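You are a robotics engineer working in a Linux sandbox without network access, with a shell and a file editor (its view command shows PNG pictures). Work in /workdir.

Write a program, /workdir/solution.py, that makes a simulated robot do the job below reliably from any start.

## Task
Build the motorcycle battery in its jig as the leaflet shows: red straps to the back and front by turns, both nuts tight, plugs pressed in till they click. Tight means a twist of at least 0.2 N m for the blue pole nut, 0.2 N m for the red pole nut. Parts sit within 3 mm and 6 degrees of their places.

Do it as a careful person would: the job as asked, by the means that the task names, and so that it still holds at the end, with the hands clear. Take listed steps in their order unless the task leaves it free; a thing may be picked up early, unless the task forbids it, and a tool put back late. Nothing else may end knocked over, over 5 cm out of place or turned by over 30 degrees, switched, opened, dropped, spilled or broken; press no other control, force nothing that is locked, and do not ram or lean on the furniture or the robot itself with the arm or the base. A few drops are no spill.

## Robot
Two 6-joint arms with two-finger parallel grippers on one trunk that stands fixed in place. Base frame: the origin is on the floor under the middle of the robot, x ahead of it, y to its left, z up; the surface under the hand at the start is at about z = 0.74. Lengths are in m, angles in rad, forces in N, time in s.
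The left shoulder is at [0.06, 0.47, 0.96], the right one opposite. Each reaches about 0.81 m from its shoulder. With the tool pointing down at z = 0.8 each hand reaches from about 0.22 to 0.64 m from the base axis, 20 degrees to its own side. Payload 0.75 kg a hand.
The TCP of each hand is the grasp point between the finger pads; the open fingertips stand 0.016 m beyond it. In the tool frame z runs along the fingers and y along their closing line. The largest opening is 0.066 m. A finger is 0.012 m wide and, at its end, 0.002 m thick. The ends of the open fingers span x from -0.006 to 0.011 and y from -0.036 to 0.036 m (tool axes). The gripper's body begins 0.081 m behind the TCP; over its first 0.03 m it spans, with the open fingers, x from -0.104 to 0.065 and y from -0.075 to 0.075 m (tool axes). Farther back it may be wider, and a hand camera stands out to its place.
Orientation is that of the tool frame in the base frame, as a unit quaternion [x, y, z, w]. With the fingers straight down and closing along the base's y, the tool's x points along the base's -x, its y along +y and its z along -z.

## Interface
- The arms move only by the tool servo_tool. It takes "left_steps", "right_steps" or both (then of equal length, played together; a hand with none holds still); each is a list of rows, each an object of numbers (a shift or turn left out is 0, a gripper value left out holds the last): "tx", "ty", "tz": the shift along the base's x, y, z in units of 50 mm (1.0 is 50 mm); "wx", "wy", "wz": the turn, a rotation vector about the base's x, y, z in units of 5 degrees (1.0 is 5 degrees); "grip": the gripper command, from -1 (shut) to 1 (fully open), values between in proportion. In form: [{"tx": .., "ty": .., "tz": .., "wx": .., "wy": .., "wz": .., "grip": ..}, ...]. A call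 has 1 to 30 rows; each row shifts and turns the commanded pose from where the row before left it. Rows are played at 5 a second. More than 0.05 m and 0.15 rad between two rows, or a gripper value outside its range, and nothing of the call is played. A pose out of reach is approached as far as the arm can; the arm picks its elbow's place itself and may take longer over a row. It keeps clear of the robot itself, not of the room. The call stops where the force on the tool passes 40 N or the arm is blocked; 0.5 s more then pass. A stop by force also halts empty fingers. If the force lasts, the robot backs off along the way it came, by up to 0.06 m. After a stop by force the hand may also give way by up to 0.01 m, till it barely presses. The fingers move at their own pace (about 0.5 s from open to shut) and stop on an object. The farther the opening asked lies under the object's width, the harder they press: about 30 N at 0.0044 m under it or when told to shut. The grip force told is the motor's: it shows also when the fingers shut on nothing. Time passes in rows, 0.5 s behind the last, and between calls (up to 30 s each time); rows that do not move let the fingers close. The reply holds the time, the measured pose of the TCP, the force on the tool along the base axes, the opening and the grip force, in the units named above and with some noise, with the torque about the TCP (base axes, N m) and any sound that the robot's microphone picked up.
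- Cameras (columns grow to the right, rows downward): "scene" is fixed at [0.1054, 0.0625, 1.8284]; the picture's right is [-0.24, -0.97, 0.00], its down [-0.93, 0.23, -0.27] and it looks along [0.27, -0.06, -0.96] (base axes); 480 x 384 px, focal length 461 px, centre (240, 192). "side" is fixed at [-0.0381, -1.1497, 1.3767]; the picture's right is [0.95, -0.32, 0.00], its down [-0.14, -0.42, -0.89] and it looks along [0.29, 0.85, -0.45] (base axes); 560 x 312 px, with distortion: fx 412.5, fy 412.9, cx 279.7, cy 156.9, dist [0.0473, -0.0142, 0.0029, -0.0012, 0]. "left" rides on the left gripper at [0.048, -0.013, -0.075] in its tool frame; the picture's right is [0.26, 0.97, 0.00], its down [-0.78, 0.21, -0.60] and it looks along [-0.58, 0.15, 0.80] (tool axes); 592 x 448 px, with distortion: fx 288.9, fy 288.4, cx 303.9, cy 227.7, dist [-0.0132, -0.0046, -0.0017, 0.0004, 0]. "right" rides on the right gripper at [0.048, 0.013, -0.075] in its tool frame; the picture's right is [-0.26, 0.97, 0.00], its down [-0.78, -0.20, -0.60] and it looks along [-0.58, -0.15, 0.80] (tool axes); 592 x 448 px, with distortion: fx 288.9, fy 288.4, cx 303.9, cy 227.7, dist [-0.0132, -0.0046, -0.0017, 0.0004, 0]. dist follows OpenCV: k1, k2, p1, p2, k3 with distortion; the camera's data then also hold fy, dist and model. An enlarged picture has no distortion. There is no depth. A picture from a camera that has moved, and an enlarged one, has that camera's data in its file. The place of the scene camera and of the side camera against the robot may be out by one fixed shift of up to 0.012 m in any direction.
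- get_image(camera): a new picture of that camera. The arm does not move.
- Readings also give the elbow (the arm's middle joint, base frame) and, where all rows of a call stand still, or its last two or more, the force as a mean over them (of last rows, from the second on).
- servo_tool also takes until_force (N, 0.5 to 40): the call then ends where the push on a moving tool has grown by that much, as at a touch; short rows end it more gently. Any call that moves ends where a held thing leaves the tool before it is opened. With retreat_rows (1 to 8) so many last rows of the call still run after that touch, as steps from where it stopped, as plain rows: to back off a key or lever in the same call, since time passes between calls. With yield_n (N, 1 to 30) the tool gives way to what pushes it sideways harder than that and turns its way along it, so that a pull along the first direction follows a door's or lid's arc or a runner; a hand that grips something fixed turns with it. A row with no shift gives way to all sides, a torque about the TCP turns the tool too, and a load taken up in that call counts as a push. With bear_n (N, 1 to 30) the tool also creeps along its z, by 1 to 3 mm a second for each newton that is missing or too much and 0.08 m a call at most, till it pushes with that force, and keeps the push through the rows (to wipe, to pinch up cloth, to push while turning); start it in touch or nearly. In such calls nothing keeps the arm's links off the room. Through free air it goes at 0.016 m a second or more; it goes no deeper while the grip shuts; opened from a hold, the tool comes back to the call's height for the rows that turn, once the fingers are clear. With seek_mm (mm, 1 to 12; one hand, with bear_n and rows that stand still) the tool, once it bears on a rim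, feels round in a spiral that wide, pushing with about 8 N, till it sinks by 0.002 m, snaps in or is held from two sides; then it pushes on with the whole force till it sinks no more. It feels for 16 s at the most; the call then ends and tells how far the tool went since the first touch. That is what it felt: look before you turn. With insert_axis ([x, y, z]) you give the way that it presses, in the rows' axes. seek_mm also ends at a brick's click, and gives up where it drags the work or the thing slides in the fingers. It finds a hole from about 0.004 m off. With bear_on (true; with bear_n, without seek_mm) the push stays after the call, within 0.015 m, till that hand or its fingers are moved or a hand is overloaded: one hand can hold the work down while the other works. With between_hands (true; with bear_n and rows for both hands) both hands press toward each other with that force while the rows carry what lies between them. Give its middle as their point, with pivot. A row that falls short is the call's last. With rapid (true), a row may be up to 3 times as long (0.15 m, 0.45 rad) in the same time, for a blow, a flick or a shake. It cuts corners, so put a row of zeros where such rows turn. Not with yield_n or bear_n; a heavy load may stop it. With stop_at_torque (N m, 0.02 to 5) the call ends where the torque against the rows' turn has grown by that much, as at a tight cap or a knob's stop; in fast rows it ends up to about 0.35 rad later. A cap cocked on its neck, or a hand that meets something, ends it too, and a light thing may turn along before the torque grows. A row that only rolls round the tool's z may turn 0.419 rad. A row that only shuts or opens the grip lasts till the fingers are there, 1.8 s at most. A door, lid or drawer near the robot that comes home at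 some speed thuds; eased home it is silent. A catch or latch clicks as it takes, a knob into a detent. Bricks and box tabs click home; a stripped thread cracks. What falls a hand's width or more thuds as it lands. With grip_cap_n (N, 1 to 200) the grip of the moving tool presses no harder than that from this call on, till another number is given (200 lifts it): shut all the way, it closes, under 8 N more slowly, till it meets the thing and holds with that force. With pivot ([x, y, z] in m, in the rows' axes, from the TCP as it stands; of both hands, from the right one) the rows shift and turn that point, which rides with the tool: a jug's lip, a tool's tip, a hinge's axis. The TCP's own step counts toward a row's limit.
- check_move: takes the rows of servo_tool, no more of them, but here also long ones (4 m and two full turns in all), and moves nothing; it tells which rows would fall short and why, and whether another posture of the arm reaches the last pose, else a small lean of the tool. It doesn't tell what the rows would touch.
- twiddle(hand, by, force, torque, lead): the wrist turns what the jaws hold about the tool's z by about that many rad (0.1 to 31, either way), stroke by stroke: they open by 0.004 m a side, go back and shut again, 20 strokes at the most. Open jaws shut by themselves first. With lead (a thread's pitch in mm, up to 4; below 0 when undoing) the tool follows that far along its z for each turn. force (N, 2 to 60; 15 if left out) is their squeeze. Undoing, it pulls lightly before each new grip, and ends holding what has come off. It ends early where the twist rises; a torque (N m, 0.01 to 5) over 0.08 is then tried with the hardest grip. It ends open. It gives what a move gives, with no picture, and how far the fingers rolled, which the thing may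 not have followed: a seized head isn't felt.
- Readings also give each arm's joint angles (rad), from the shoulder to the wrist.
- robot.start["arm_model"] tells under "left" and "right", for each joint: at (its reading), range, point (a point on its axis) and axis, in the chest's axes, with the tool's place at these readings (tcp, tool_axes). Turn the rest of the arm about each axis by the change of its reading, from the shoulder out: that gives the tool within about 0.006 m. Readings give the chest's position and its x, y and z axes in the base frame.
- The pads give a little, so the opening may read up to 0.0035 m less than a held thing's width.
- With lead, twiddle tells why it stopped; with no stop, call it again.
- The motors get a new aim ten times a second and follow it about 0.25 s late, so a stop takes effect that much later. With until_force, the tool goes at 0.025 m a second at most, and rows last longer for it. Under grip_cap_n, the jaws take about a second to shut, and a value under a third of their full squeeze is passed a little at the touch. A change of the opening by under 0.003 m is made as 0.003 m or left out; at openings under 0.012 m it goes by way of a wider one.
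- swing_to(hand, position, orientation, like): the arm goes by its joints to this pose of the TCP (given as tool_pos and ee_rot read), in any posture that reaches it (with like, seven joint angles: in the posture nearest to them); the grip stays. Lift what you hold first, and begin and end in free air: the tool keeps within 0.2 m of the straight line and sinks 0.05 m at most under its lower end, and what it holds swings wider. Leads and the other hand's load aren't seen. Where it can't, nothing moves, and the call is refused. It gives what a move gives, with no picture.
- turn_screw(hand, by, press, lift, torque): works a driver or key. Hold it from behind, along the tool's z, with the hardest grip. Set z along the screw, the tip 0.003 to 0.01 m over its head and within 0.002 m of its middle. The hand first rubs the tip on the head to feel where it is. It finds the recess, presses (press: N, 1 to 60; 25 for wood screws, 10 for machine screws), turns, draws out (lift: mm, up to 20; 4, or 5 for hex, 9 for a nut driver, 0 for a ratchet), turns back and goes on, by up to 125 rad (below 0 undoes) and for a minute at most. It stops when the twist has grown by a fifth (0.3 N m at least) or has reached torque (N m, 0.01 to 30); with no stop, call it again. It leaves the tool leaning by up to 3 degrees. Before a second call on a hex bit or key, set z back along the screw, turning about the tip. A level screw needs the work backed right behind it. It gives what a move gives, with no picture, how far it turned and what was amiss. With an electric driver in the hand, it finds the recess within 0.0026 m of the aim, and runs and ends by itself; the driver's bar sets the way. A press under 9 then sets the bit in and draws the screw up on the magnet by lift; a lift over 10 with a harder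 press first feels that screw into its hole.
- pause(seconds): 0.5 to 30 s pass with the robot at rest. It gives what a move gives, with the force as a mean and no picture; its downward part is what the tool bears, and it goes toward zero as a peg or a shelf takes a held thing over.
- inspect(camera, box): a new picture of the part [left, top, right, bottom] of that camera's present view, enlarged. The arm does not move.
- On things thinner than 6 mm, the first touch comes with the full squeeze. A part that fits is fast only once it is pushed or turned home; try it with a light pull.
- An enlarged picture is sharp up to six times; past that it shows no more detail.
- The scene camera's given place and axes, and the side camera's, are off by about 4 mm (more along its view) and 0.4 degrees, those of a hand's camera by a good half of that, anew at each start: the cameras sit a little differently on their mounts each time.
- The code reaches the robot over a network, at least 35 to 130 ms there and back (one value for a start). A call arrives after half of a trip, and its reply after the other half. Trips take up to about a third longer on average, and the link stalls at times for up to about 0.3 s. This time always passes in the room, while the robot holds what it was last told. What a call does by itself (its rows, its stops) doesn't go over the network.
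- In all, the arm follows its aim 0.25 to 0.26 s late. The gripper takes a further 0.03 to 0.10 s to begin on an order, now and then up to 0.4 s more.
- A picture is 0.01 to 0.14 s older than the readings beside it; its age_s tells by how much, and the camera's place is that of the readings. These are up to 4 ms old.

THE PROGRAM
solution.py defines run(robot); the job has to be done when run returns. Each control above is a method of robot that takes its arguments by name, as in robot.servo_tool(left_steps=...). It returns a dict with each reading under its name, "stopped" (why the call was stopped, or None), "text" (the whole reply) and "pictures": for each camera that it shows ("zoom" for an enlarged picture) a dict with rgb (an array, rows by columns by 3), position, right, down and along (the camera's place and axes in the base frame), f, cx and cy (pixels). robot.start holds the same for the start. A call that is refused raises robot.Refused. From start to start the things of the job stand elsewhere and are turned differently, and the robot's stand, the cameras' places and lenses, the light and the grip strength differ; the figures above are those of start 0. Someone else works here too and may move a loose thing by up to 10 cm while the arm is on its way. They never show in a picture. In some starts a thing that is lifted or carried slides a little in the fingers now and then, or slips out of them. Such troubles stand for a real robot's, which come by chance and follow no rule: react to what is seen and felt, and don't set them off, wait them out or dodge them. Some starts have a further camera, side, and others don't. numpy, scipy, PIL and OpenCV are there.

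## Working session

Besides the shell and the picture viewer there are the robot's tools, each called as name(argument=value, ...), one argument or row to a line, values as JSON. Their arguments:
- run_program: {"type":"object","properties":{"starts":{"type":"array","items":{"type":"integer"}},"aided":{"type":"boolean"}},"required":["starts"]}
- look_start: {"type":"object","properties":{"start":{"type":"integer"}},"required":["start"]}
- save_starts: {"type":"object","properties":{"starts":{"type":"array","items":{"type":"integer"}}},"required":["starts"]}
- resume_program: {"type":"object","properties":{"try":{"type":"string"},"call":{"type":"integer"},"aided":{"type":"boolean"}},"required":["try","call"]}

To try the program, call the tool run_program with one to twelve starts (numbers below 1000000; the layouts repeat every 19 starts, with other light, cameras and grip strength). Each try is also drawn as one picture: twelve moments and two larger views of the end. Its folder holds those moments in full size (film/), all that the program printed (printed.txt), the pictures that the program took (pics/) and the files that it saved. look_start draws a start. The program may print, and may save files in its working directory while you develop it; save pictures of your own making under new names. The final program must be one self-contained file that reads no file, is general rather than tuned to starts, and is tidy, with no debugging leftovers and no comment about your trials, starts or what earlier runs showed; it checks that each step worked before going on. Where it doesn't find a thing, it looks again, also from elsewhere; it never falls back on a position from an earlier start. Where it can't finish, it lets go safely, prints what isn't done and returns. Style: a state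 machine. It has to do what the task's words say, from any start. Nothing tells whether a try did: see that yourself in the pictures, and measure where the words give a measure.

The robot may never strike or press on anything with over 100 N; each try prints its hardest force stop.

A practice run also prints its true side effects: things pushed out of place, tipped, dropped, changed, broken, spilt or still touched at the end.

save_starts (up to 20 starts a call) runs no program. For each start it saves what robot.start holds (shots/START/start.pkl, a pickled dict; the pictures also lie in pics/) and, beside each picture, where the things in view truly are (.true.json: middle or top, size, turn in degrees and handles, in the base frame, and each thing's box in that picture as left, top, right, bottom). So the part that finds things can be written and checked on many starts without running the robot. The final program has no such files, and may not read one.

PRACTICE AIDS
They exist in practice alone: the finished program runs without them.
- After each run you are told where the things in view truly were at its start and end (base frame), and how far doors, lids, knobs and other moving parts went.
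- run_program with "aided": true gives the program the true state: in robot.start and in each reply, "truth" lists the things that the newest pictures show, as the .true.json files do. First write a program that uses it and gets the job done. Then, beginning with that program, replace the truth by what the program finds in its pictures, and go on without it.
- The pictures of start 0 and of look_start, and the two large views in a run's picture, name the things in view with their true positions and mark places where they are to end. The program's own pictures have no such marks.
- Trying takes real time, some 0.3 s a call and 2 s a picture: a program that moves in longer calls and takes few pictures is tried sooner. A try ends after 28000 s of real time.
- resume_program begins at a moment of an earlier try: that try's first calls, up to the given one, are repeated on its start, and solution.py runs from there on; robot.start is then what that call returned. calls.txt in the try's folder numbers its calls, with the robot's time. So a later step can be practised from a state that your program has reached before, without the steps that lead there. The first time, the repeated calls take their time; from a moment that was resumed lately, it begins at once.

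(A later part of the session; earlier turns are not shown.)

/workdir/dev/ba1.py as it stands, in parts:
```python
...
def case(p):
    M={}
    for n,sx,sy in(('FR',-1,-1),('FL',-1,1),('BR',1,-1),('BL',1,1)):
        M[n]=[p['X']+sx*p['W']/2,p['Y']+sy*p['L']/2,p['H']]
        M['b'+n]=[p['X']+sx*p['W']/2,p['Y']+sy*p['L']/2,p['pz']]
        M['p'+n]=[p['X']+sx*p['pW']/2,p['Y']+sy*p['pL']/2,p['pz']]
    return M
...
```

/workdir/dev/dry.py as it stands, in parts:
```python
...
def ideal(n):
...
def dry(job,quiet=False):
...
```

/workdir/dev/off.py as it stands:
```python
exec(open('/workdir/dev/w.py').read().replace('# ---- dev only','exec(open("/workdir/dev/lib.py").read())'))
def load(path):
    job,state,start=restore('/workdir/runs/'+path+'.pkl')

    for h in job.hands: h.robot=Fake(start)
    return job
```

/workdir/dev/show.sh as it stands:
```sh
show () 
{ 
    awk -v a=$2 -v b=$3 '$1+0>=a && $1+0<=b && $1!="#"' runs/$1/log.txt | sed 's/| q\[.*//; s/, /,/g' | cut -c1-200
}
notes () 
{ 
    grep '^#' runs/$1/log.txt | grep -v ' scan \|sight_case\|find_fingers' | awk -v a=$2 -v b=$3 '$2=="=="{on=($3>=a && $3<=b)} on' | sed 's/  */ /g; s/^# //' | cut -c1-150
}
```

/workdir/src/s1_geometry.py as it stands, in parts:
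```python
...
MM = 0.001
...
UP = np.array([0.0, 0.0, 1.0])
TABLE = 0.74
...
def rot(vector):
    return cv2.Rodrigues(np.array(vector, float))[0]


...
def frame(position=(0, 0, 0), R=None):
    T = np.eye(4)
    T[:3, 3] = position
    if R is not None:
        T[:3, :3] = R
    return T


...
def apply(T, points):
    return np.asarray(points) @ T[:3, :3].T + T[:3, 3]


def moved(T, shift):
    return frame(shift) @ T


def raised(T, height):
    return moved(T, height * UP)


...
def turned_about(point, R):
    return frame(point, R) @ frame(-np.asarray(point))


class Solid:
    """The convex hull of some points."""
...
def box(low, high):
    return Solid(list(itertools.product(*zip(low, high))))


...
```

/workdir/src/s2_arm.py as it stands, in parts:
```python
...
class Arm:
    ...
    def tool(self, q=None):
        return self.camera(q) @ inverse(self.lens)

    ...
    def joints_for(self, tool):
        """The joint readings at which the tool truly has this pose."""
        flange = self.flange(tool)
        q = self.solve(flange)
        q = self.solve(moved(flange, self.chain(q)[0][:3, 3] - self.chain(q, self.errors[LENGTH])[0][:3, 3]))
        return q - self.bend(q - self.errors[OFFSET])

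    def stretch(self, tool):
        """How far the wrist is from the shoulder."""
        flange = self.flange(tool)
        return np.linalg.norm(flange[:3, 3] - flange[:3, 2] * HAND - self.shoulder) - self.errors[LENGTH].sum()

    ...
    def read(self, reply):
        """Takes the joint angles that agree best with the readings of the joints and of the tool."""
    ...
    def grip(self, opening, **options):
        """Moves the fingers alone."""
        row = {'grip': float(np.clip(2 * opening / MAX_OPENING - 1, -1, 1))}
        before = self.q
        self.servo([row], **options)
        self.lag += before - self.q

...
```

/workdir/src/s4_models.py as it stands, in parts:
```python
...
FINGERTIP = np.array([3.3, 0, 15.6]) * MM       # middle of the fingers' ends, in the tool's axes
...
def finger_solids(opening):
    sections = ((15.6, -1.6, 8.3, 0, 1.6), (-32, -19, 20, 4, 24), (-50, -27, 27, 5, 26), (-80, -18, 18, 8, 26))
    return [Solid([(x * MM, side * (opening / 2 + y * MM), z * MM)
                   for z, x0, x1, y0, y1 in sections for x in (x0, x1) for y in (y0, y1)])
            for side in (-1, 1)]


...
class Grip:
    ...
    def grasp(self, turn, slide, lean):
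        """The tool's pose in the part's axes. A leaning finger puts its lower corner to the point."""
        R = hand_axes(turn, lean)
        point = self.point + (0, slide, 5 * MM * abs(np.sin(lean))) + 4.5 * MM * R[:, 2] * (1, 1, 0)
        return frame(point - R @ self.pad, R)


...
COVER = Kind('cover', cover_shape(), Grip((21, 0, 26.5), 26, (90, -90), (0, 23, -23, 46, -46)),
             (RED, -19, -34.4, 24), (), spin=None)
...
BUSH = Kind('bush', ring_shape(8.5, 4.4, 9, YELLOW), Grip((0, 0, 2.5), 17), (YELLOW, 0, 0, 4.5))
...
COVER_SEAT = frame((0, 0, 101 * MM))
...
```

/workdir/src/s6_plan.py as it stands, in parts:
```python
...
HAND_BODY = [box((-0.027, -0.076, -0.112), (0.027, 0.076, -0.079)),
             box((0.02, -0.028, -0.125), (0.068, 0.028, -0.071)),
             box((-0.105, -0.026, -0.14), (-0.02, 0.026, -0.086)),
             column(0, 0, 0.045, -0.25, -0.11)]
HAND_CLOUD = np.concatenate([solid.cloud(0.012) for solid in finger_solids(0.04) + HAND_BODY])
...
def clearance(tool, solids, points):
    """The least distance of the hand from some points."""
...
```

View /workdir/pics/s.png

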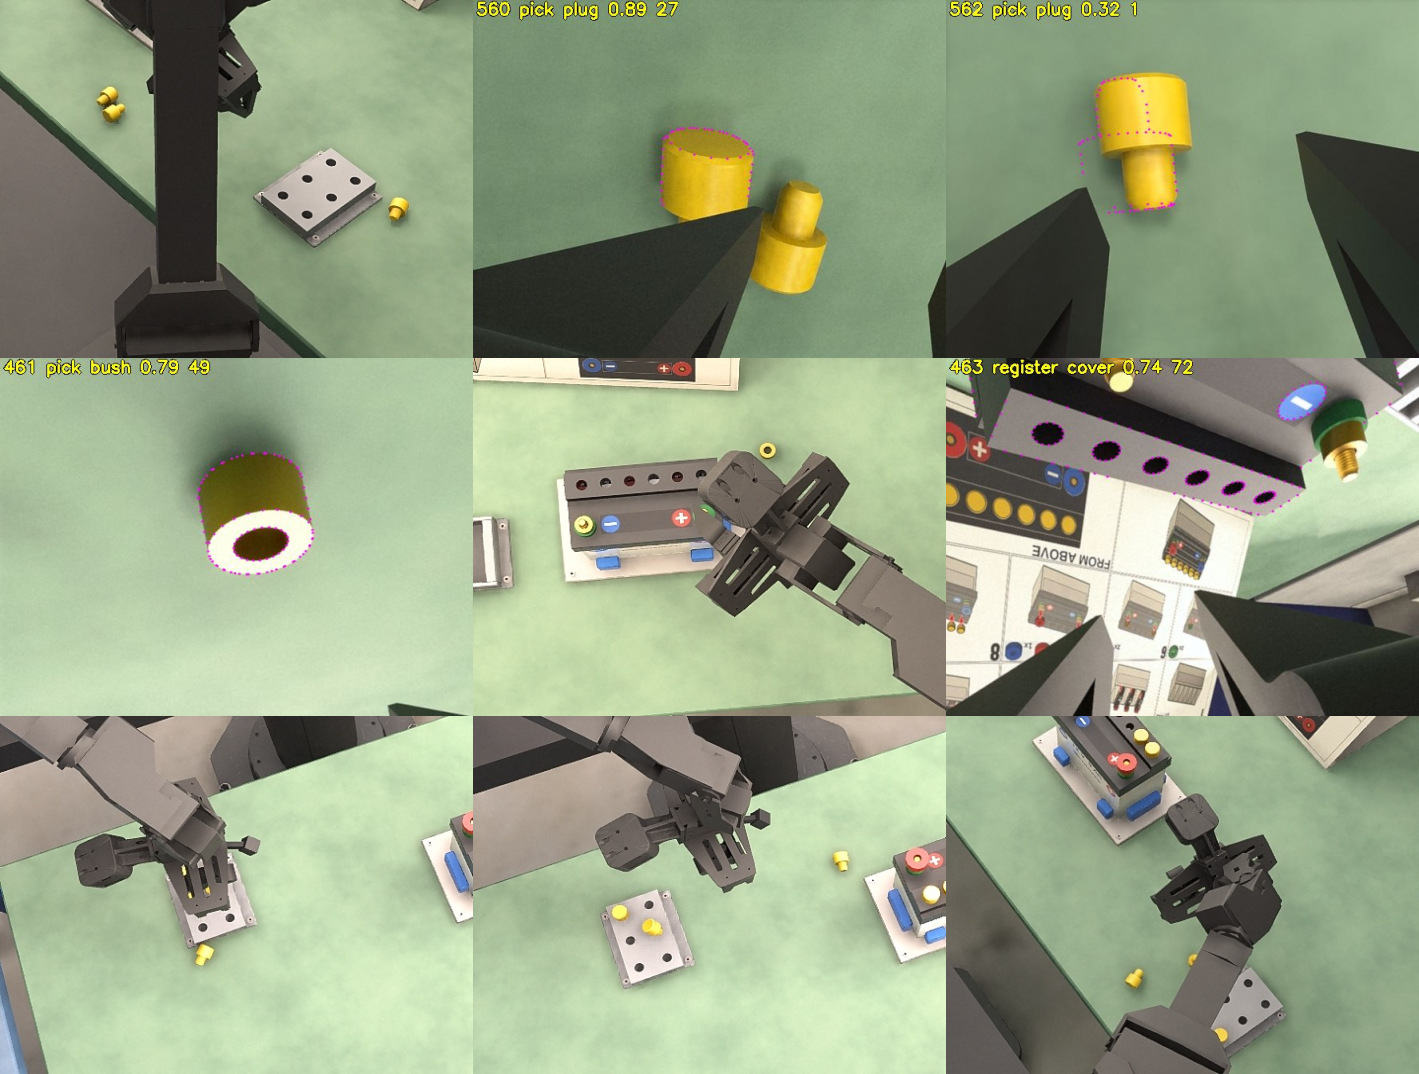

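```bash
cd /workdir; grep -l "true" /dev/null; ls dev/*.py | head -0; python3 - <<'E'
import cv2,numpy as np
A=[cv2.imread('runs/%s/f%03d.jpg'%x) for x in (('031_start8',462),('031_start14',769),('031_start14',859),('031_start16',445),('031_start16',342),('031_start4',428))]
A=[cv2.resize(a,(640,512),interpolation=cv2.INTER_CUBIC) for a in A]
A=[np.uint8(255*(a/255.)**0.6) for a in A]
cv2.imwrite('pics/s.png',np.vstack([np.hstack(A[:3]),np.hstack(A[3:])]))
E
```

```text
(no output)
```

View /workdir/pics/s.png

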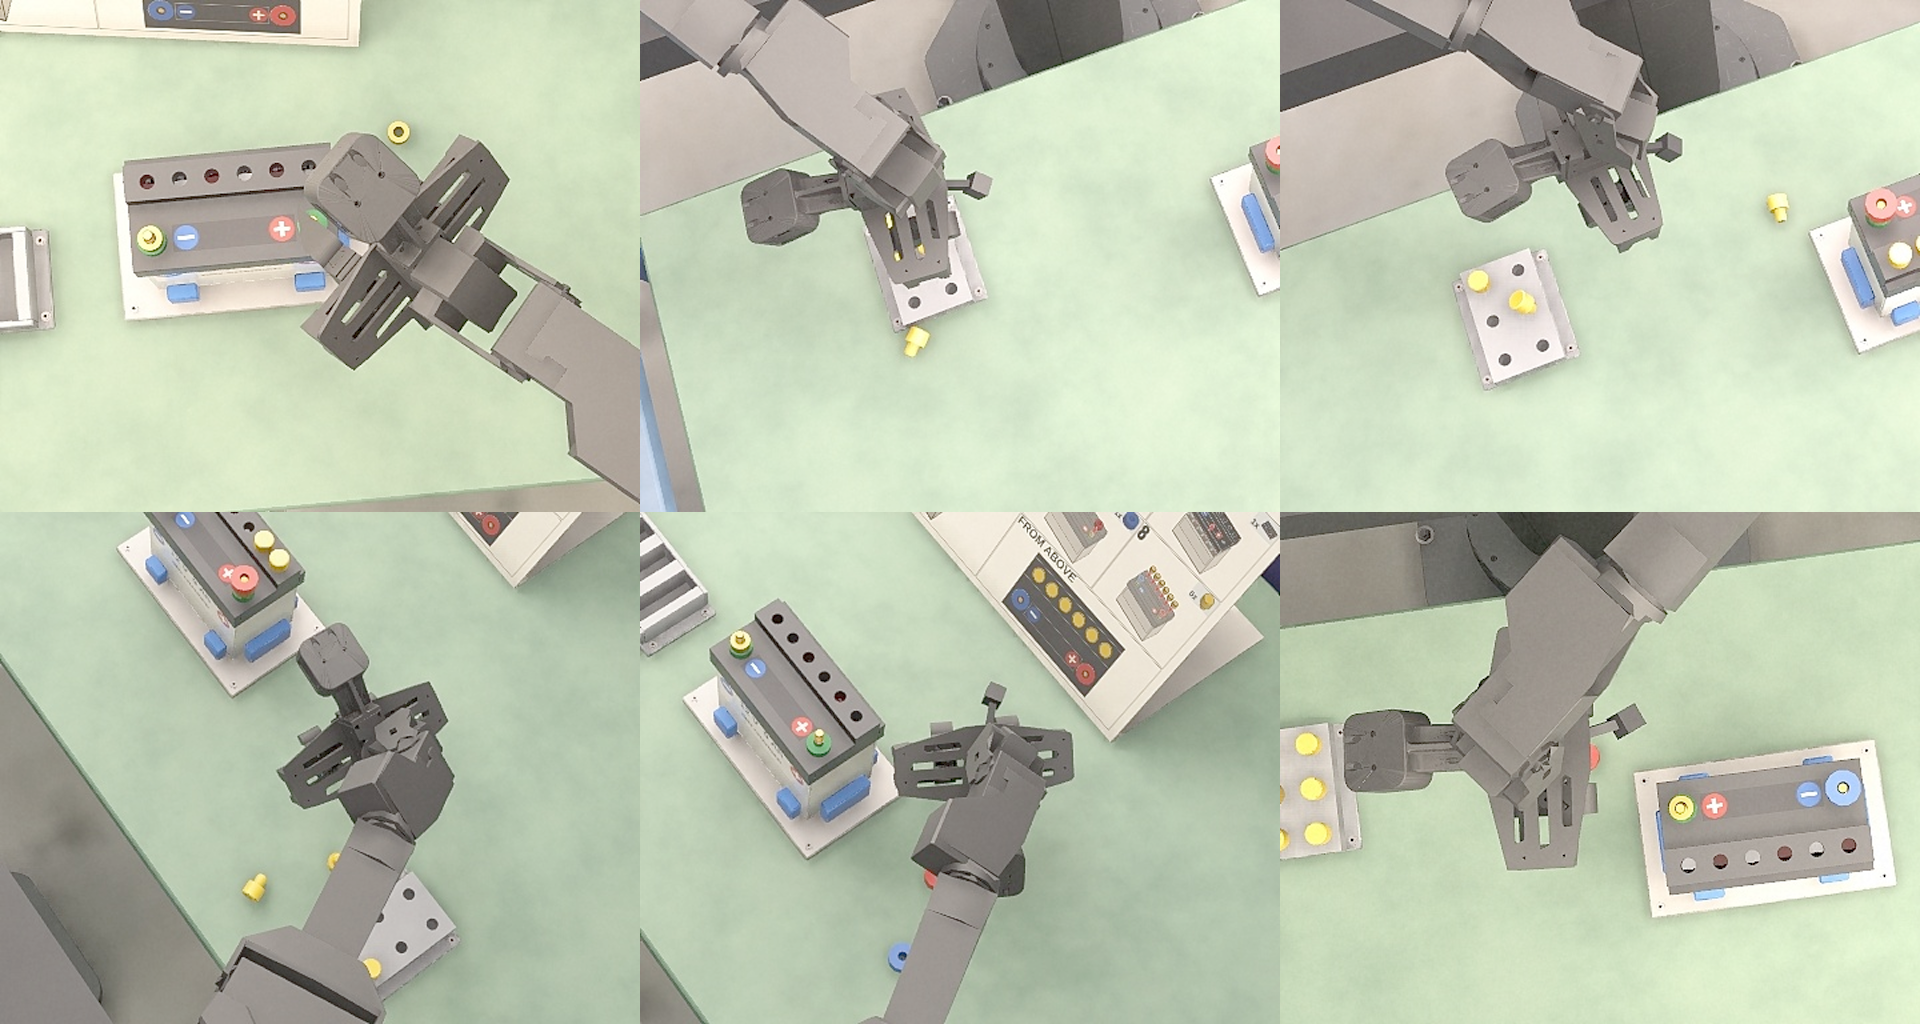

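```bash
cd /workdir; cat > dev/hem.py <<'E'
__name__='x'; exec(open('/workdir/dev/dry.py').read())
from scipy.optimize import minimize
BODY=[Solid([(x*MM,y*MM,z*MM) for x,y in((20,76),(-20,76),(20,-76),(-20,-76),(32,10),(32,-10),(-32,10),(-32,-10)) for z in(-112,-80)]),box((0.02,-0.024,-0.112),(0.066,0.024,-0.071)),HAND_BODY[2],HAND_BODY[3]]
for n,at in ((17,(0.576,0.071)),(4,(0.569,0.173)),(4,(0.564,0.119)),(8,(0.632,0.009)),(8,(0.656,0.198)),(16,(0.627,-0.054)),(3,(0.565,0.091))):
  job=ideal(n); T=job.table
  for cover in (1,0):
    pts=np.r_[T.fixed,apply(T.case@COVER_SEAT,COVER.cloud)] if cover else T.fixed
    pts=pts[np.linalg.norm(pts[:,:2]-at,axis=1)<0.25]
    def margins(arm,x):
        yaw,lean,roll,shift=x; tool=frame((*at,TABLE))@BUSH.grip.grasp(yaw,0,lean)
        tip=apply(tool,FINGERTIP); level=tool[:3,1]; tool=moved(turned_about(tip,rot(np.cross(level,UP)*roll))@tool,level*shift)
        op=0.017+0.010+2*abs(shift); tool=raised(tool,max(0,abs(np.sin(roll))*op/2-0.002))
        q=arm.joints_for(tool); reach=min(0.602-arm.stretch(tool),(1.21-q[1])*0.14,(2.95-abs(q[5]))*.05,(q[4]-0.25)*.05)
        fs=finger_solids(op)
        return reach,clearance(tool,BODY,pts)-0.002,clearance(tool,fs,pts),0.0075-(apply(tool,FINGERTIP)[2]-TABLE-0.005*abs(np.sin(lean))+abs(np.sin(roll))*(0.0085+shift*np.sign(roll)*0)),apply(tool,HAND_CLOUD[HAND_CLOUD[:,2]<-.06])[:,2].min()-TABLE
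    for name,rl,sl in(('plain',0,0),('roll',0.2,0),('shift',0,0.018),('both',0.2,0.018)):
        best=(-1,); R=np.random.default_rng(0); hi=np.array([np.pi,1.0,rl,sl])
        for arm in job.hands:
            X=R.uniform(-hi,hi,(500,4)); X=[x for x in X if arm.stretch(frame((*at,TABLE))@BUSH.grip.grasp(x[0],0,x[1]))<0.64]; S=[min(margins(arm,x)) for x in X]
            for k in np.argsort(S)[::-1][:3]:
                x,s=X[k],S[k]
                for it in range(120):
                    y=np.clip(x+R.normal(size=4)*np.array([.15,.08,.04,.004])*(1-it/140),-hi*(2,1,1,1),hi*(2,1,1,1)); t=min(margins(arm,y))
                    if t>s: x,s=y,t
                if s>best[0]: best=(s,arm.name,np.round(x*(57,57,57,1000)),np.round(np.array(margins(arm,x))*1000,1))
        print(n,at,'cover' if cover else 'open',name,'%.1f'%(best[0]*1000),*best[1:],flush=True)
    if n not in(4,17): break
E
time python3 dev/hem.py
```

```text
17 (0.576, 0.071) cover plain 1.3 left [-91.  52.   0.   0.] [ 1.4  1.3 12.   5.   8. ]
17 (0.576, 0.071) cover roll 1.4 left [-82.  47. -10.   0.] [ 1.7  1.4 12.   3.2 12.2]
17 (0.576, 0.071) cover shift 5.0 left [-83.  51.   0.  18.] [ 5.4  5.5 12.   5.  11. ]
17 (0.576, 0.071) cover both 4.9 left [-82.  47.  -1.  17.] [ 6.1  5.3 12.   4.9 17.7]
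17 (0.576, 0.071) open plain 2.3 left [-91.  41.   0.   0.] [ 2.3  2.3 12.   5.  27.8]
17 (0.576, 0.071) open roll 2.5 left [-90.  45.  -1.   0.] [ 2.5  2.6 12.   4.8 20.7]
17 (0.576, 0.071) open shift 5.0 left [ 97. -38.   0. -17.] [ 5.5  5.2 12.   5.  17.3]
17 (0.576, 0.071) open both 4.7 left [ 99. -39.   2. -18.] [ 5.4  5.2 12.   4.7 14.2]
4 (0.569, 0.173) cover plain 5.0 left [-104.   46.    0.    0.] [ 9.8  7.  12.   5.  19.8]
4 (0.569, 0.173) cover roll 5.0 left [-110.   35.    0.    0.] [ 6.7  7.2 12.   5.  38.5]
4 (0.569, 0.173) cover shift 5.0 left [-93.  25.   0.  18.] [18.5  9.3 12.   5.  54.9]
4 (0.569, 0.173) cover both 5.0 left [-91.  43.   0.  14.] [21.4  6.  12.   5.  24.2]
4 (0.569, 0.173) open plain 5.0 left [-104.   46.    0.    0.] [ 9.8  7.3 12.   5.  19.8]
4 (0.569, 0.173) open roll 5.0 left [-110.   35.    0.    0.] [ 6.7  8.2 12.   5.  38.5]
4 (0.569, 0.173) open shift 5.0 left [ 91. -14.   0. -14.] [20.1  6.2 12.   5.  75. ]
4 (0.569, 0.173) open both 5.0 left [-97.  45.   0.  16.] [12.3 10.  12.   5.  21.7]
4 (0.564, 0.119) cover plain 2.5 left [ 76. -42.   0.   0.] [ 2.5  2.5 12.   5.   7.2]
4 (0.564, 0.119) cover roll 2.8 left [-119.   38.   11.    0.] [ 2.9  2.8 12.   2.8 27.9]
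4 (0.564, 0.119) cover shift 5.0 left [-94.  37.   0.  18.] [ 8.1  6.3 12.   5.  35.4]
4 (0.564, 0.119) cover both 5.0 left [-93.  36.   0.  18.] [ 9.   5.9 12.   5.  37. ]
4 (0.564, 0.119) open plain 2.8 left [-58.   7.   0.   0.] [ 2.8  2.8 12.   5.  77.8]
4 (0.564, 0.119) open roll 3.4 left [ 44. -12.  -9.   0.] [ 4.2  3.4 12.   3.4 68.9]
4 (0.564, 0.119) open shift 5.0 left [-52.  10.   0.  18.] [ 8.7  5.1 11.3  5.  76.4]
4 (0.564, 0.119) open both 5.0 left [-90.  26.   0.  17.] [ 9.5  6.1 12.   5.  53.7]
8 (0.632, 0.009) cover plain -4.7 right [36. 56.  0.  0.] [-4.7 10.  12.   5.   0.9]
8 (0.632, 0.009) cover roll -4.5 right [27. 55. 11.  0.] [-4.5 10.  12.   2.6 -2.9]
8 (0.632, 0.009) cover shift -3.6 right [49. 57.  0. 18.] [-3.6 10.  -1.2  5.  -0.9]
8 (0.632, 0.009) cover both -1.2 right [ 58.  54. -11.  18.] [-1.2 10.   0.3 -0.9  4. ]
8 (0.656, 0.198) cover plain 5.0 left [-75.  49.   0.   0.] [ 6.  10.   8.5  5.  13.6]
8 (0.656, 0.198) cover roll 5.0 left [-70.  48.  -0.   0.] [12.3  6.   8.8  5.  16.5]
8 (0.656, 0.198) cover shift 5.0 left [-69.  48.   0.  13.] [ 8.1  7.7  8.3  5.  15.9]
8 (0.656, 0.198) cover both 4.9 left [108. -40.  -1.  -9.] [ 6.3  5.   7.9  4.9 12.7]
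16 (0.627, -0.054) cover plain 5.0 right [56. 40.  0.  0.] [ 5.5  8.1 12.   5.  29.4]
16 (0.627, -0.054) cover roll 5.0 right [63. 51.  0.  0.] [ 6.6 10.  12.   5.  11. ]
16 (0.627, -0.054) cover shift 5.0 right [-132.  -41.    0.   18.] [10.  10.  12.   5.  11.2]
16 (0.627, -0.054) cover both 5.0 right [-130.  -43.   -0.   15.] [ 9.3 10.  12.   5.   6.1]
3 (0.565, 0.091) cover plain 5.0 left [-84.  47.   0.   0.] [23.5 10.  12.   5.  17.3]
3 (0.565, 0.091) cover roll 5.0 left [-83.  39.  -0.   0.] [24.6  6.9 12.   5.  31.8]
3 (0.565, 0.091) cover shift 5.0 left [-84.  47.   0.   1.] [23.3 10.  12.   5.  17.3]
3 (0.565, 0.091) cover both 5.0 left [ 89. -32.  -0.   2.] [16.8  8.5 12.   5.  33. ]
real	1m40.778s
user	1m40.677s
sys	0m0.175s
```

```bash
cd /workdir; . dev/show.sh; notes 031_start16 1135 1240 | head -30; grep ' scan ' runs/031_start16/log.txt | tail -150 | awk '$5+0>0.45 || $6+0>0.45 && $6+0<1' | sed 's/  */ /g' | cut -c1-140 | tail -20; notes 031_start17 960 1015 | head -40
```

```text
== 1135 FIT plug in cell 2 1773s cpu 266 275MB
575 inspect_hold plug 0.67 21 [ 0.3 2. -1.5 -0. 0.3 0. ] true [0.53, 0.076, 0.918] tilt 0 off [ 5. -1. 0.]
576 register cover 0.80 49 [ 0.7 -1.1 0.6 0. -0. 0. ] true [0.511, 0.04, 0.86] tilt 0 off [ 5. -2. -0.]
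tap [ 0.7 -0. 1.7] aim [0. 0.] entry 11.0
push_till_click 0.2 True
== 1146 CHECK plug in cell 2 1794s cpu 266 275MB
577 check plug 0.62 19 [0.1 0.8 0.9 0.1 0.7 0. ] true [0.532, 0.074, 0.879] tilt 0 off [ 5. -1. 1.]
== 1147 CHOOSE plug in cell 1 1795s cpu 266 275MB
SETBACK no such part is in sight
== 1147 SURVEY plug in cell 1 1795s cpu 266 275MB
missing {'plug': 1}
== 1170 CHOOSE plug in cell 1 1835s cpu 279 275MB
SETBACK no such part is in sight
== 1170 SURVEY plug in cell 1 1835s cpu 279 275MB
missing {}
== 1195 CHOOSE plug in cell 1 1878s cpu 294 275MB
move right lean -130 cost 14.4 False [ 0.4885 -0.1663 0.7683] [ 0.4024 -0.126 0.7488]
== 1195 PICK plug in cell 1 1882s cpu 297 275MB
682 pick plug 0.23 -4 [-1.8 1.5 0. 0. 0. -0. ] true [0.532, -0.018, 0.879] tilt 0 off [ -46. -149. -123.]
683 pick plug 0.28 -1 [ 0.1 6.1 -5.5 -1.2 0.7 -0. ] true [0.532, -0.018, 0.879] tilt 0 off [ -45. -144. -128.]
SETBACK the part is not where it was
== 1199 SURVEY plug in cell 1 1887s cpu 297 275MB
missing {'plug': 1}
== 1235 CHOOSE plug in cell 1 1965s cpu 332 291MB
SKIP
== 1235 CHOOSE 1965s cpu 332 291MB
== 1235 FINISH 1965s cpu 332 291MB
# 675 scan plug 0.58 11 [-1.6 -2.4 0.5 -5.2 3. 0. ] true [0.532, -0.018, 0.879] tilt 0 off [ -46. -152. -127.]
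# 681 scan plug 0.69 16 [ 1.1 2.1 4.3 -8.1 4.8 -0. ] true [0.532, -0.018, 0.879] tilt 0 off [ -44. -150. -123.]
# 777 scan plug 0.55 15 [-2.2 4.9 -0.7 9.9 9. 0. ] true [0.532, -0.018, 0.879] tilt 0 off [ -47. -151. -128.]
== 963 LOST plug in cell 2 1670s cpu 305 343MB
SETBACK the part slipped from the fingers
lost f503 [-0.123 -0.358 0.019] tilt 0
== 966 SURVEY plug in cell 2 1671s cpu 305 343MB
missing {}
== 971 CHOOSE plug in cell 2 1678s cpu 308 351MB
move left lean 45 cost 5.0 True [ 0.3522 -0.2112 0.7403] [0.488 0.1783 0.8661]
== 971 PICK plug in cell 2 1680s cpu 309 351MB
512 pick plug 0.35 3 [ 0.5 -1.6 3.9 -0.1 -0.1 -0. ] true [0.344, -0.214, 0.759] tilt 0 off [ 9. 1. -3.]
513 pick plug 0.63 23 [-0.3 -0.1 5.1 -0.1 0.2 0. ] true [0.344, -0.214, 0.759] tilt 0 off [ 8. 3. -2.]
SETBACK the part is not where it was
== 976 SURVEY plug in cell 2 1686s cpu 310 351MB
missing {}
== 981 CHOOSE plug in cell 2 1694s cpu 312 351MB
move left lean 45 cost 4.9 True [ 0.3537 -0.2101 0.7403] [0.488 0.1783 0.8661]
== 981 PICK plug in cell 2 1696s cpu 314 351MB
522 pick plug 0.33 2 [-1. -2.6 3.7 -0.1 -0.1 0. ] true [0.344, -0.214, 0.759] tilt 0 off [ 9. 1. -3.]
523 pick plug 0.64 25 [-2. -0.5 5.2 0.7 0.4 -0. ] true [0.344, -0.214, 0.759] tilt 0 off [ 8. 3. -1.]
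SETBACK the part is not where it was
== 986 SURVEY plug in cell 2 1702s cpu 314 351MB
missing {}
== 991 CHOOSE plug in cell 2 1710s cpu 316 351MB
move left lean 45 cost 4.8 True [ 0.3508 -0.2102 0.7403] [0.488 0.1783 0.8661]
== 991 PICK plug in cell 2 1712s cpu 318 351MB
532 pick plug 0.34 3 [ 1.9 -2.1 4.2 -0.1 -0.1 -0. ] true [0.344, -0.214, 0.759] tilt 0 off [ 9. 2. -3.]
533 pick plug 0.53 16 [ 1.7 -2.3 5.3 -5.2 -1.8 -0. ] true [0.344, -0.214, 0.759] tilt 0 off [ 8. 3. -1.]
reach_down False [ 1.6 -0.1 7.5]
SETBACK the fingers missed the part
== 1005 CHOOSE plug in cell 2 1722s cpu 318 351MB
move left lean -40 cost 4.6 True [ 0.3526 -0.2124 0.7456] [0.488 0.1783 0.8661]
== 1005 PICK plug in cell 2 1724s cpu 320 351MB
534 pick plug 0.62 19 [ 1. 0.5 -0.3 -0.1 -0. -0. ] true [0.344, -0.214, 0.759] tilt 0 off [ 9. 3. -2.]
535 pick plug 0.78 28 [ 0.2 2.7 -0.6 6. 2.2 0. ] true [0.344, -0.214, 0.759] tilt 0 off [ 9. 4. -2.]
SETBACK the part needs another hold
== 1010 CHOOSE plug in cell 2 1729s cpu 320 351MB
move left lean -45 cost 5.0 True [ 0.3527 -0.2098 0.745 ] [0.488 0.1783 0.8661]
== 1010 PICK plug in cell 2 1731s cpu 322 351MB
536 pick plug 0.82 31 [ 0.1 0.2 0. -0. 0. 0. ] true [0.344, -0.214, 0.759] tilt 0 off [ 9. 4. -2.]
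537 pick plug 0.83 31 [-0. 0.2 -0.2 0.1 0.3 0. ] true [0.344, -0.214, 0.759] tilt 0 off [ 9. 4. -2.]
reach_down True [-1.8 0.4 -1.2]
```

```bash
cd /workdir; . dev/show.sh; notes 031_start14 880 945 | tail -22; show 031_start14 930 944; notes 031_start14 1028 1044;  show 031_start14 1036 1043; show 031_start16 684 691
```

```text
== 892 PICK plug in cell 5 1617s cpu 308 273MB
832 pick plug 0.73 25 [ 2.2 -0.4 0.9 0.1 0.1 -0. ] true [0.394, -0.213, 0.759] tilt 0 off [-7. 9. -1.]
833 pick plug 0.78 28 [ 1.9 -0.1 1.4 0.5 0.7 -0. ] true [0.394, -0.213, 0.759] tilt 0 off [-7. 9. -0.]
reach_down True [-0.3 -0.3 -0.8]
== 902 SET_DOWN plug in cell 5 1627s cpu 308 273MB
834 inspect_hold plug 0.77 19 [-0.8 -0.1 0.2 0. 2.8 0. ] true [0.375, -0.047, 0.794] tilt 1 off [-8. 10. -1.]
== 909 CHOOSE plug in cell 5 1634s cpu 308 273MB
move left lean 20 cost 0.8 True [ 0.3653 -0.0372 0.74 ] [0.522 0.1155 0.8661]
== 909 PICK plug in cell 5 1636s cpu 310 273MB
835 pick plug 0.62 21 [-1.4 -0.4 -0.7 -0. 0.1 0. ] true [0.373, -0.048, 0.752] tilt 0 off [-9. 10. -1.]
836 pick plug 0.79 33 [-1.6 -0.1 -1.3 2.3 1.3 -0. ] true [0.373, -0.048, 0.752] tilt 0 off [-9. 10. -1.]
reach_down True [ 1.5 0.9 -8.7]
== 922 FIT plug in cell 5 1645s cpu 310 273MB
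837 inspect_hold plug 0.72 19 [-0. -0. -0.5 1.3 0.7 0. ] true [0.53, 0.104, 0.92] tilt 2 off [-8. 9. -1.]
838 register cover 0.90 64 [ 1.2 -0.8 0.7 0.1 -0.1 -0.2] true [0.511, 0.139, 0.86] tilt 0 off [-9. 10. -0.]
tap [-0.5 -0.7 4.7] aim [0. 0.] entry 11.0
push_till_click 4.8 False
push_till_click -5.0 False
== 944 CHECK plug in cell 5 1692s cpu 311 273MB
839 register cover 0.81 26 [ 1.6 -1.4 0.6 0.1 0. -0. ] true [0.511, 0.138, 0.86] tilt 0 off [-8. 11. -0.]
840 check plug 0.66 21 [-0.7 0.8 1.6 0.1 1.1 0. ] true [0.532, 0.104, 0.88] tilt 0 off [-9. 11. 0.]
SETBACK the part is not home
930 1844 l until_f=13 12x[-1.0,1.1,-27.0,0.7,0.9,0.1] | [531.0,105.5,893.0] F[-2.1,1.8,5.5] T-0.01 o16.1 | stopped in row 10: force 
931 1848 l until_f=20 16x[-2.3,1.4,-31.9,0.7,0.9,-0.2] | [531.1,104.9,892.9] F[-4.0,3.5,6.6] T-0.05 o16.1 | stopped in row 15: force 
932 1853 l until_f=27 19x[-2.4,2.2,-36.7,1.4,1.4,-0.5] | [532.8,103.7,892.9] F[-4.5,1.8,6.9] T0.0 o16.1 | stopped in row 19: force 
933 1853 l  1x[0.0,0.0,0.0,0.0,0.0,0.0] | [532.3,103.7,892.9] F[-5.1,3.5,5.0] T0.03 o16.1 |  
934 1854 l  g-0.28 | [532.8,104.0,893.3] F[-1.8,0.2,-0.4] T0.04 o23.2 |  
935 1856 l  5x[0.4,0.7,44.6,-0.4,-0.7,0.4] | [532.1,105.0,921.2] F[0.4,-0.3,-1.2] T0.0 o23.2 |  
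936 1858 l grip_ca=15 g-1.00 | [533.2,106.0,922.6] F[0.9,-0.7,-0.6] T0.0 o0.6 |  
937 1859 l  2x[0.4,-6.0,-16.3,0.6,1.2,-0.3] | [534.1,99.7,923.6] F[-2.0,2.3,-1.2] T-0.02 o0.6 |  
938 1860 l  2x[-1.3,2.1,-8.0,0.6,0.4,0.0] | [533.8,100.1,919.9] F[-0.2,0.4,0.9] T-0.01 o0.6 |  
939 1863 l until_f=13 15x[1.8,2.1,-23.9,-0.0,0.3,-0.1] | [536.5,100.2,906.3] F[-3.0,2.1,8.8] T-0.03 o0.6 |  
940 1866 l until_f=20 9x[-2.4,-3.1,-4.9,-0.0,0.0,-0.4] | [538.4,98.0,905.9] F[-0.7,1.4,13.5] T-0.03 o0.6 |  
941 1869 l until_f=27 12x[0.2,0.3,-4.9,0.0,-0.0,0.0] | [539.2,97.1,905.5] F[-1.7,0.9,14.0] T-0.02 o0.6 |  
942 1870 l  1x[5.3,-2.7,17.3,-1.1,-1.7,0.5] | [539.8,96.5,905.9] F[-4.1,4.2,4.7] T0.0 o0.6 |  
943 1872 l  4x[1.8,0.1,47.5,-0.8,-1.4,0.3] | [539.5,96.2,926.4] F[0.3,-0.1,-1.9] T0.0 o0.6 |  
944 1873 l  g0.21 | [540.5,97.6,928.2] F[1.3,-1.1,-0.9] T-0.01 o39.7 |  
== 1043 CHOOSE plug in cell 3 1828s cpu 333 273MB
move right lean -75 cost 17.9 False [ 0.4977 -0.2575 0.7486] [ 0.368 -0.12 0.7488]
== 1043 PICK plug in cell 3 1842s cpu 343 273MB
857 pick plug 0.57 16 [-0. -7.1 -0.3 -0. 0. 7.9] true [0.427, -0.216, 0.764] tilt 31 off [ 61. -42. -16.]
858 pick plug 0.51 13 [-0.2 -7.9 -1. 1.1 1.2 5.6] true [0.427, -0.216, 0.764] tilt 31 off [ 61. -42. -16.]
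reach_down True [ 1.1 -0.3 1.2]
1036 2034 r  2x[6.4,2.5,12.9,0.6,-1.6,0.2] | [491.2,-243.3,769.1] F[0.5,1.1,-0.6] T-0.03 o29.1 |  
1037 2036 r until_f=6 4x[-3.9,2.2,-21.2,-0.1,0.8,0.2] | [490.1,-242.3,761.2] F[0.6,0.8,3.7] T-0.02 o29.8 | stopped in row 4: force 
1038 2037 r until_f=7 1x[1.7,-0.4,-6.8,-0.3,-0.4,0.0] | [490.4,-242.2,761.2] F[3.9,3.6,4.7] T-0.05 o29.8 | stopped in row 1: force 
1039 2039 r until_f=6 1x[-2.3,-1.6,-9.4,-0.3,0.5,0.2] | [490.0,-242.2,761.4] F[-2.4,-2.2,0.4] T0.03 o29.1 | stopped in row 1: force 
1040 2040 r until_f=7 1x[1.8,-0.8,-7.2,0.2,-0.0,-0.5] | [490.6,-241.4,761.3] F[-1.4,-2.6,1.4] T0.04 o29.5 | stopped in row 1: force 
1041 2041 r grip_ca=200 g-1.00 | [492.6,-241.8,764.4] F[1.3,1.4,0.8] T-0.03 o0.0 |  
1042 2042 r  g-0.10 | [491.0,-241.7,764.8] F[-2.3,-1.9,0.3] T-0.01 o30.1 |  
1043 2044 r  6x[1.7,0.9,51.2,0.4,-0.8,-0.2] | [489.4,-242.5,798.6] F[3.7,2.3,-2.2] T-0.02 o30.1 |  
684 1305 l  3x[0.0,0.0,0.0,0.0,0.0,-3.0] | [491.6,108.2,907.9] F[-10.2,10.1,1.2] T0.25 o20.1 |  
685 1306 l  3x[0.0,0.0,0.0,0.0,0.0,-3.0] | [492.7,108.9,908.3] F[-9.4,10.2,3.4] T0.33 o19.7 |  
686 1307 l  3x[0.0,0.0,0.0,0.0,0.0,-3.0] | [495.9,114.0,908.6] F[-11.5,12.8,4.6] T0.01 o8.8 |  
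687 1308 l  3x[0.0,0.0,0.0,0.0,0.0,-3.0] | [497.9,114.1,909.5] F[-9.8,11.0,5.6] T0.08 o8.2 |  
688 1309 l  3x[0.0,0.0,0.0,0.0,0.0,-3.0] | [498.8,114.2,909.5] F[-11.0,11.8,4.6] T0.16 o8.2 |  
689 1310 l  3x[0.0,0.0,0.0,0.0,0.0,-3.0] | [501.4,116.5,909.3] F[-4.4,1.7,1.3] T-0.03 o0.0 | stopped in row 2: the held thing left the tool 
690 1311 r  g0.01 | [241.6,-426.6,1037.2] F[0.4,-0.5,0.8] T0.01 o33.3 |  
```

```bash
cd /workdir; ls src dev; wc -l src/*.py; cat dev/build.sh
```

```text
dev:
b1.py
b2.py
ba1.py
base.py
body.npy
build.sh
cal1.pkl
cal1.py
cal2.pkl
cal2.py
cal3.py
dry.py
dry2.py
dry3.py
e1.py
e2.py
e3.py
e4.py
e5.py
e6.py
e7.py
ed.py
fing.py
fr.py
fs.py
hem.py
lib.py
m1.py
m2.py
m3.py
m4.py
off.py
p1.py
refine.py
show.py
show.sh
skip.py
t.py
vis0.py
w.py
wrap.py
x1.py
x10.py
x11.py
x2.py
x3.py
x30.py
x31.py
x32.py
x4.py
x5.py
x6.py
x7.py
x8.py
x9.py

src:
s1_geometry.py
s2_arm.py
s3_vision.py
s4_models.py
s5_look.py
s6_plan.py
s7_skills.py
s8_job.py
  164 src/s1_geometry.py
  243 src/s2_arm.py
  259 src/s3_vision.py
  245 src/s4_models.py
  213 src/s5_look.py
  332 src/s6_plan.py
  276 src/s7_skills.py
  325 src/s8_job.py
 2057 total
#!/bin/bash
cd /workdir; cat src/s[0-9]*.py > solution.py; for f in "$@"; do cat dev/$f >> solution.py; done; python3 -m py_compile solution.py && wc -l solution.py
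```

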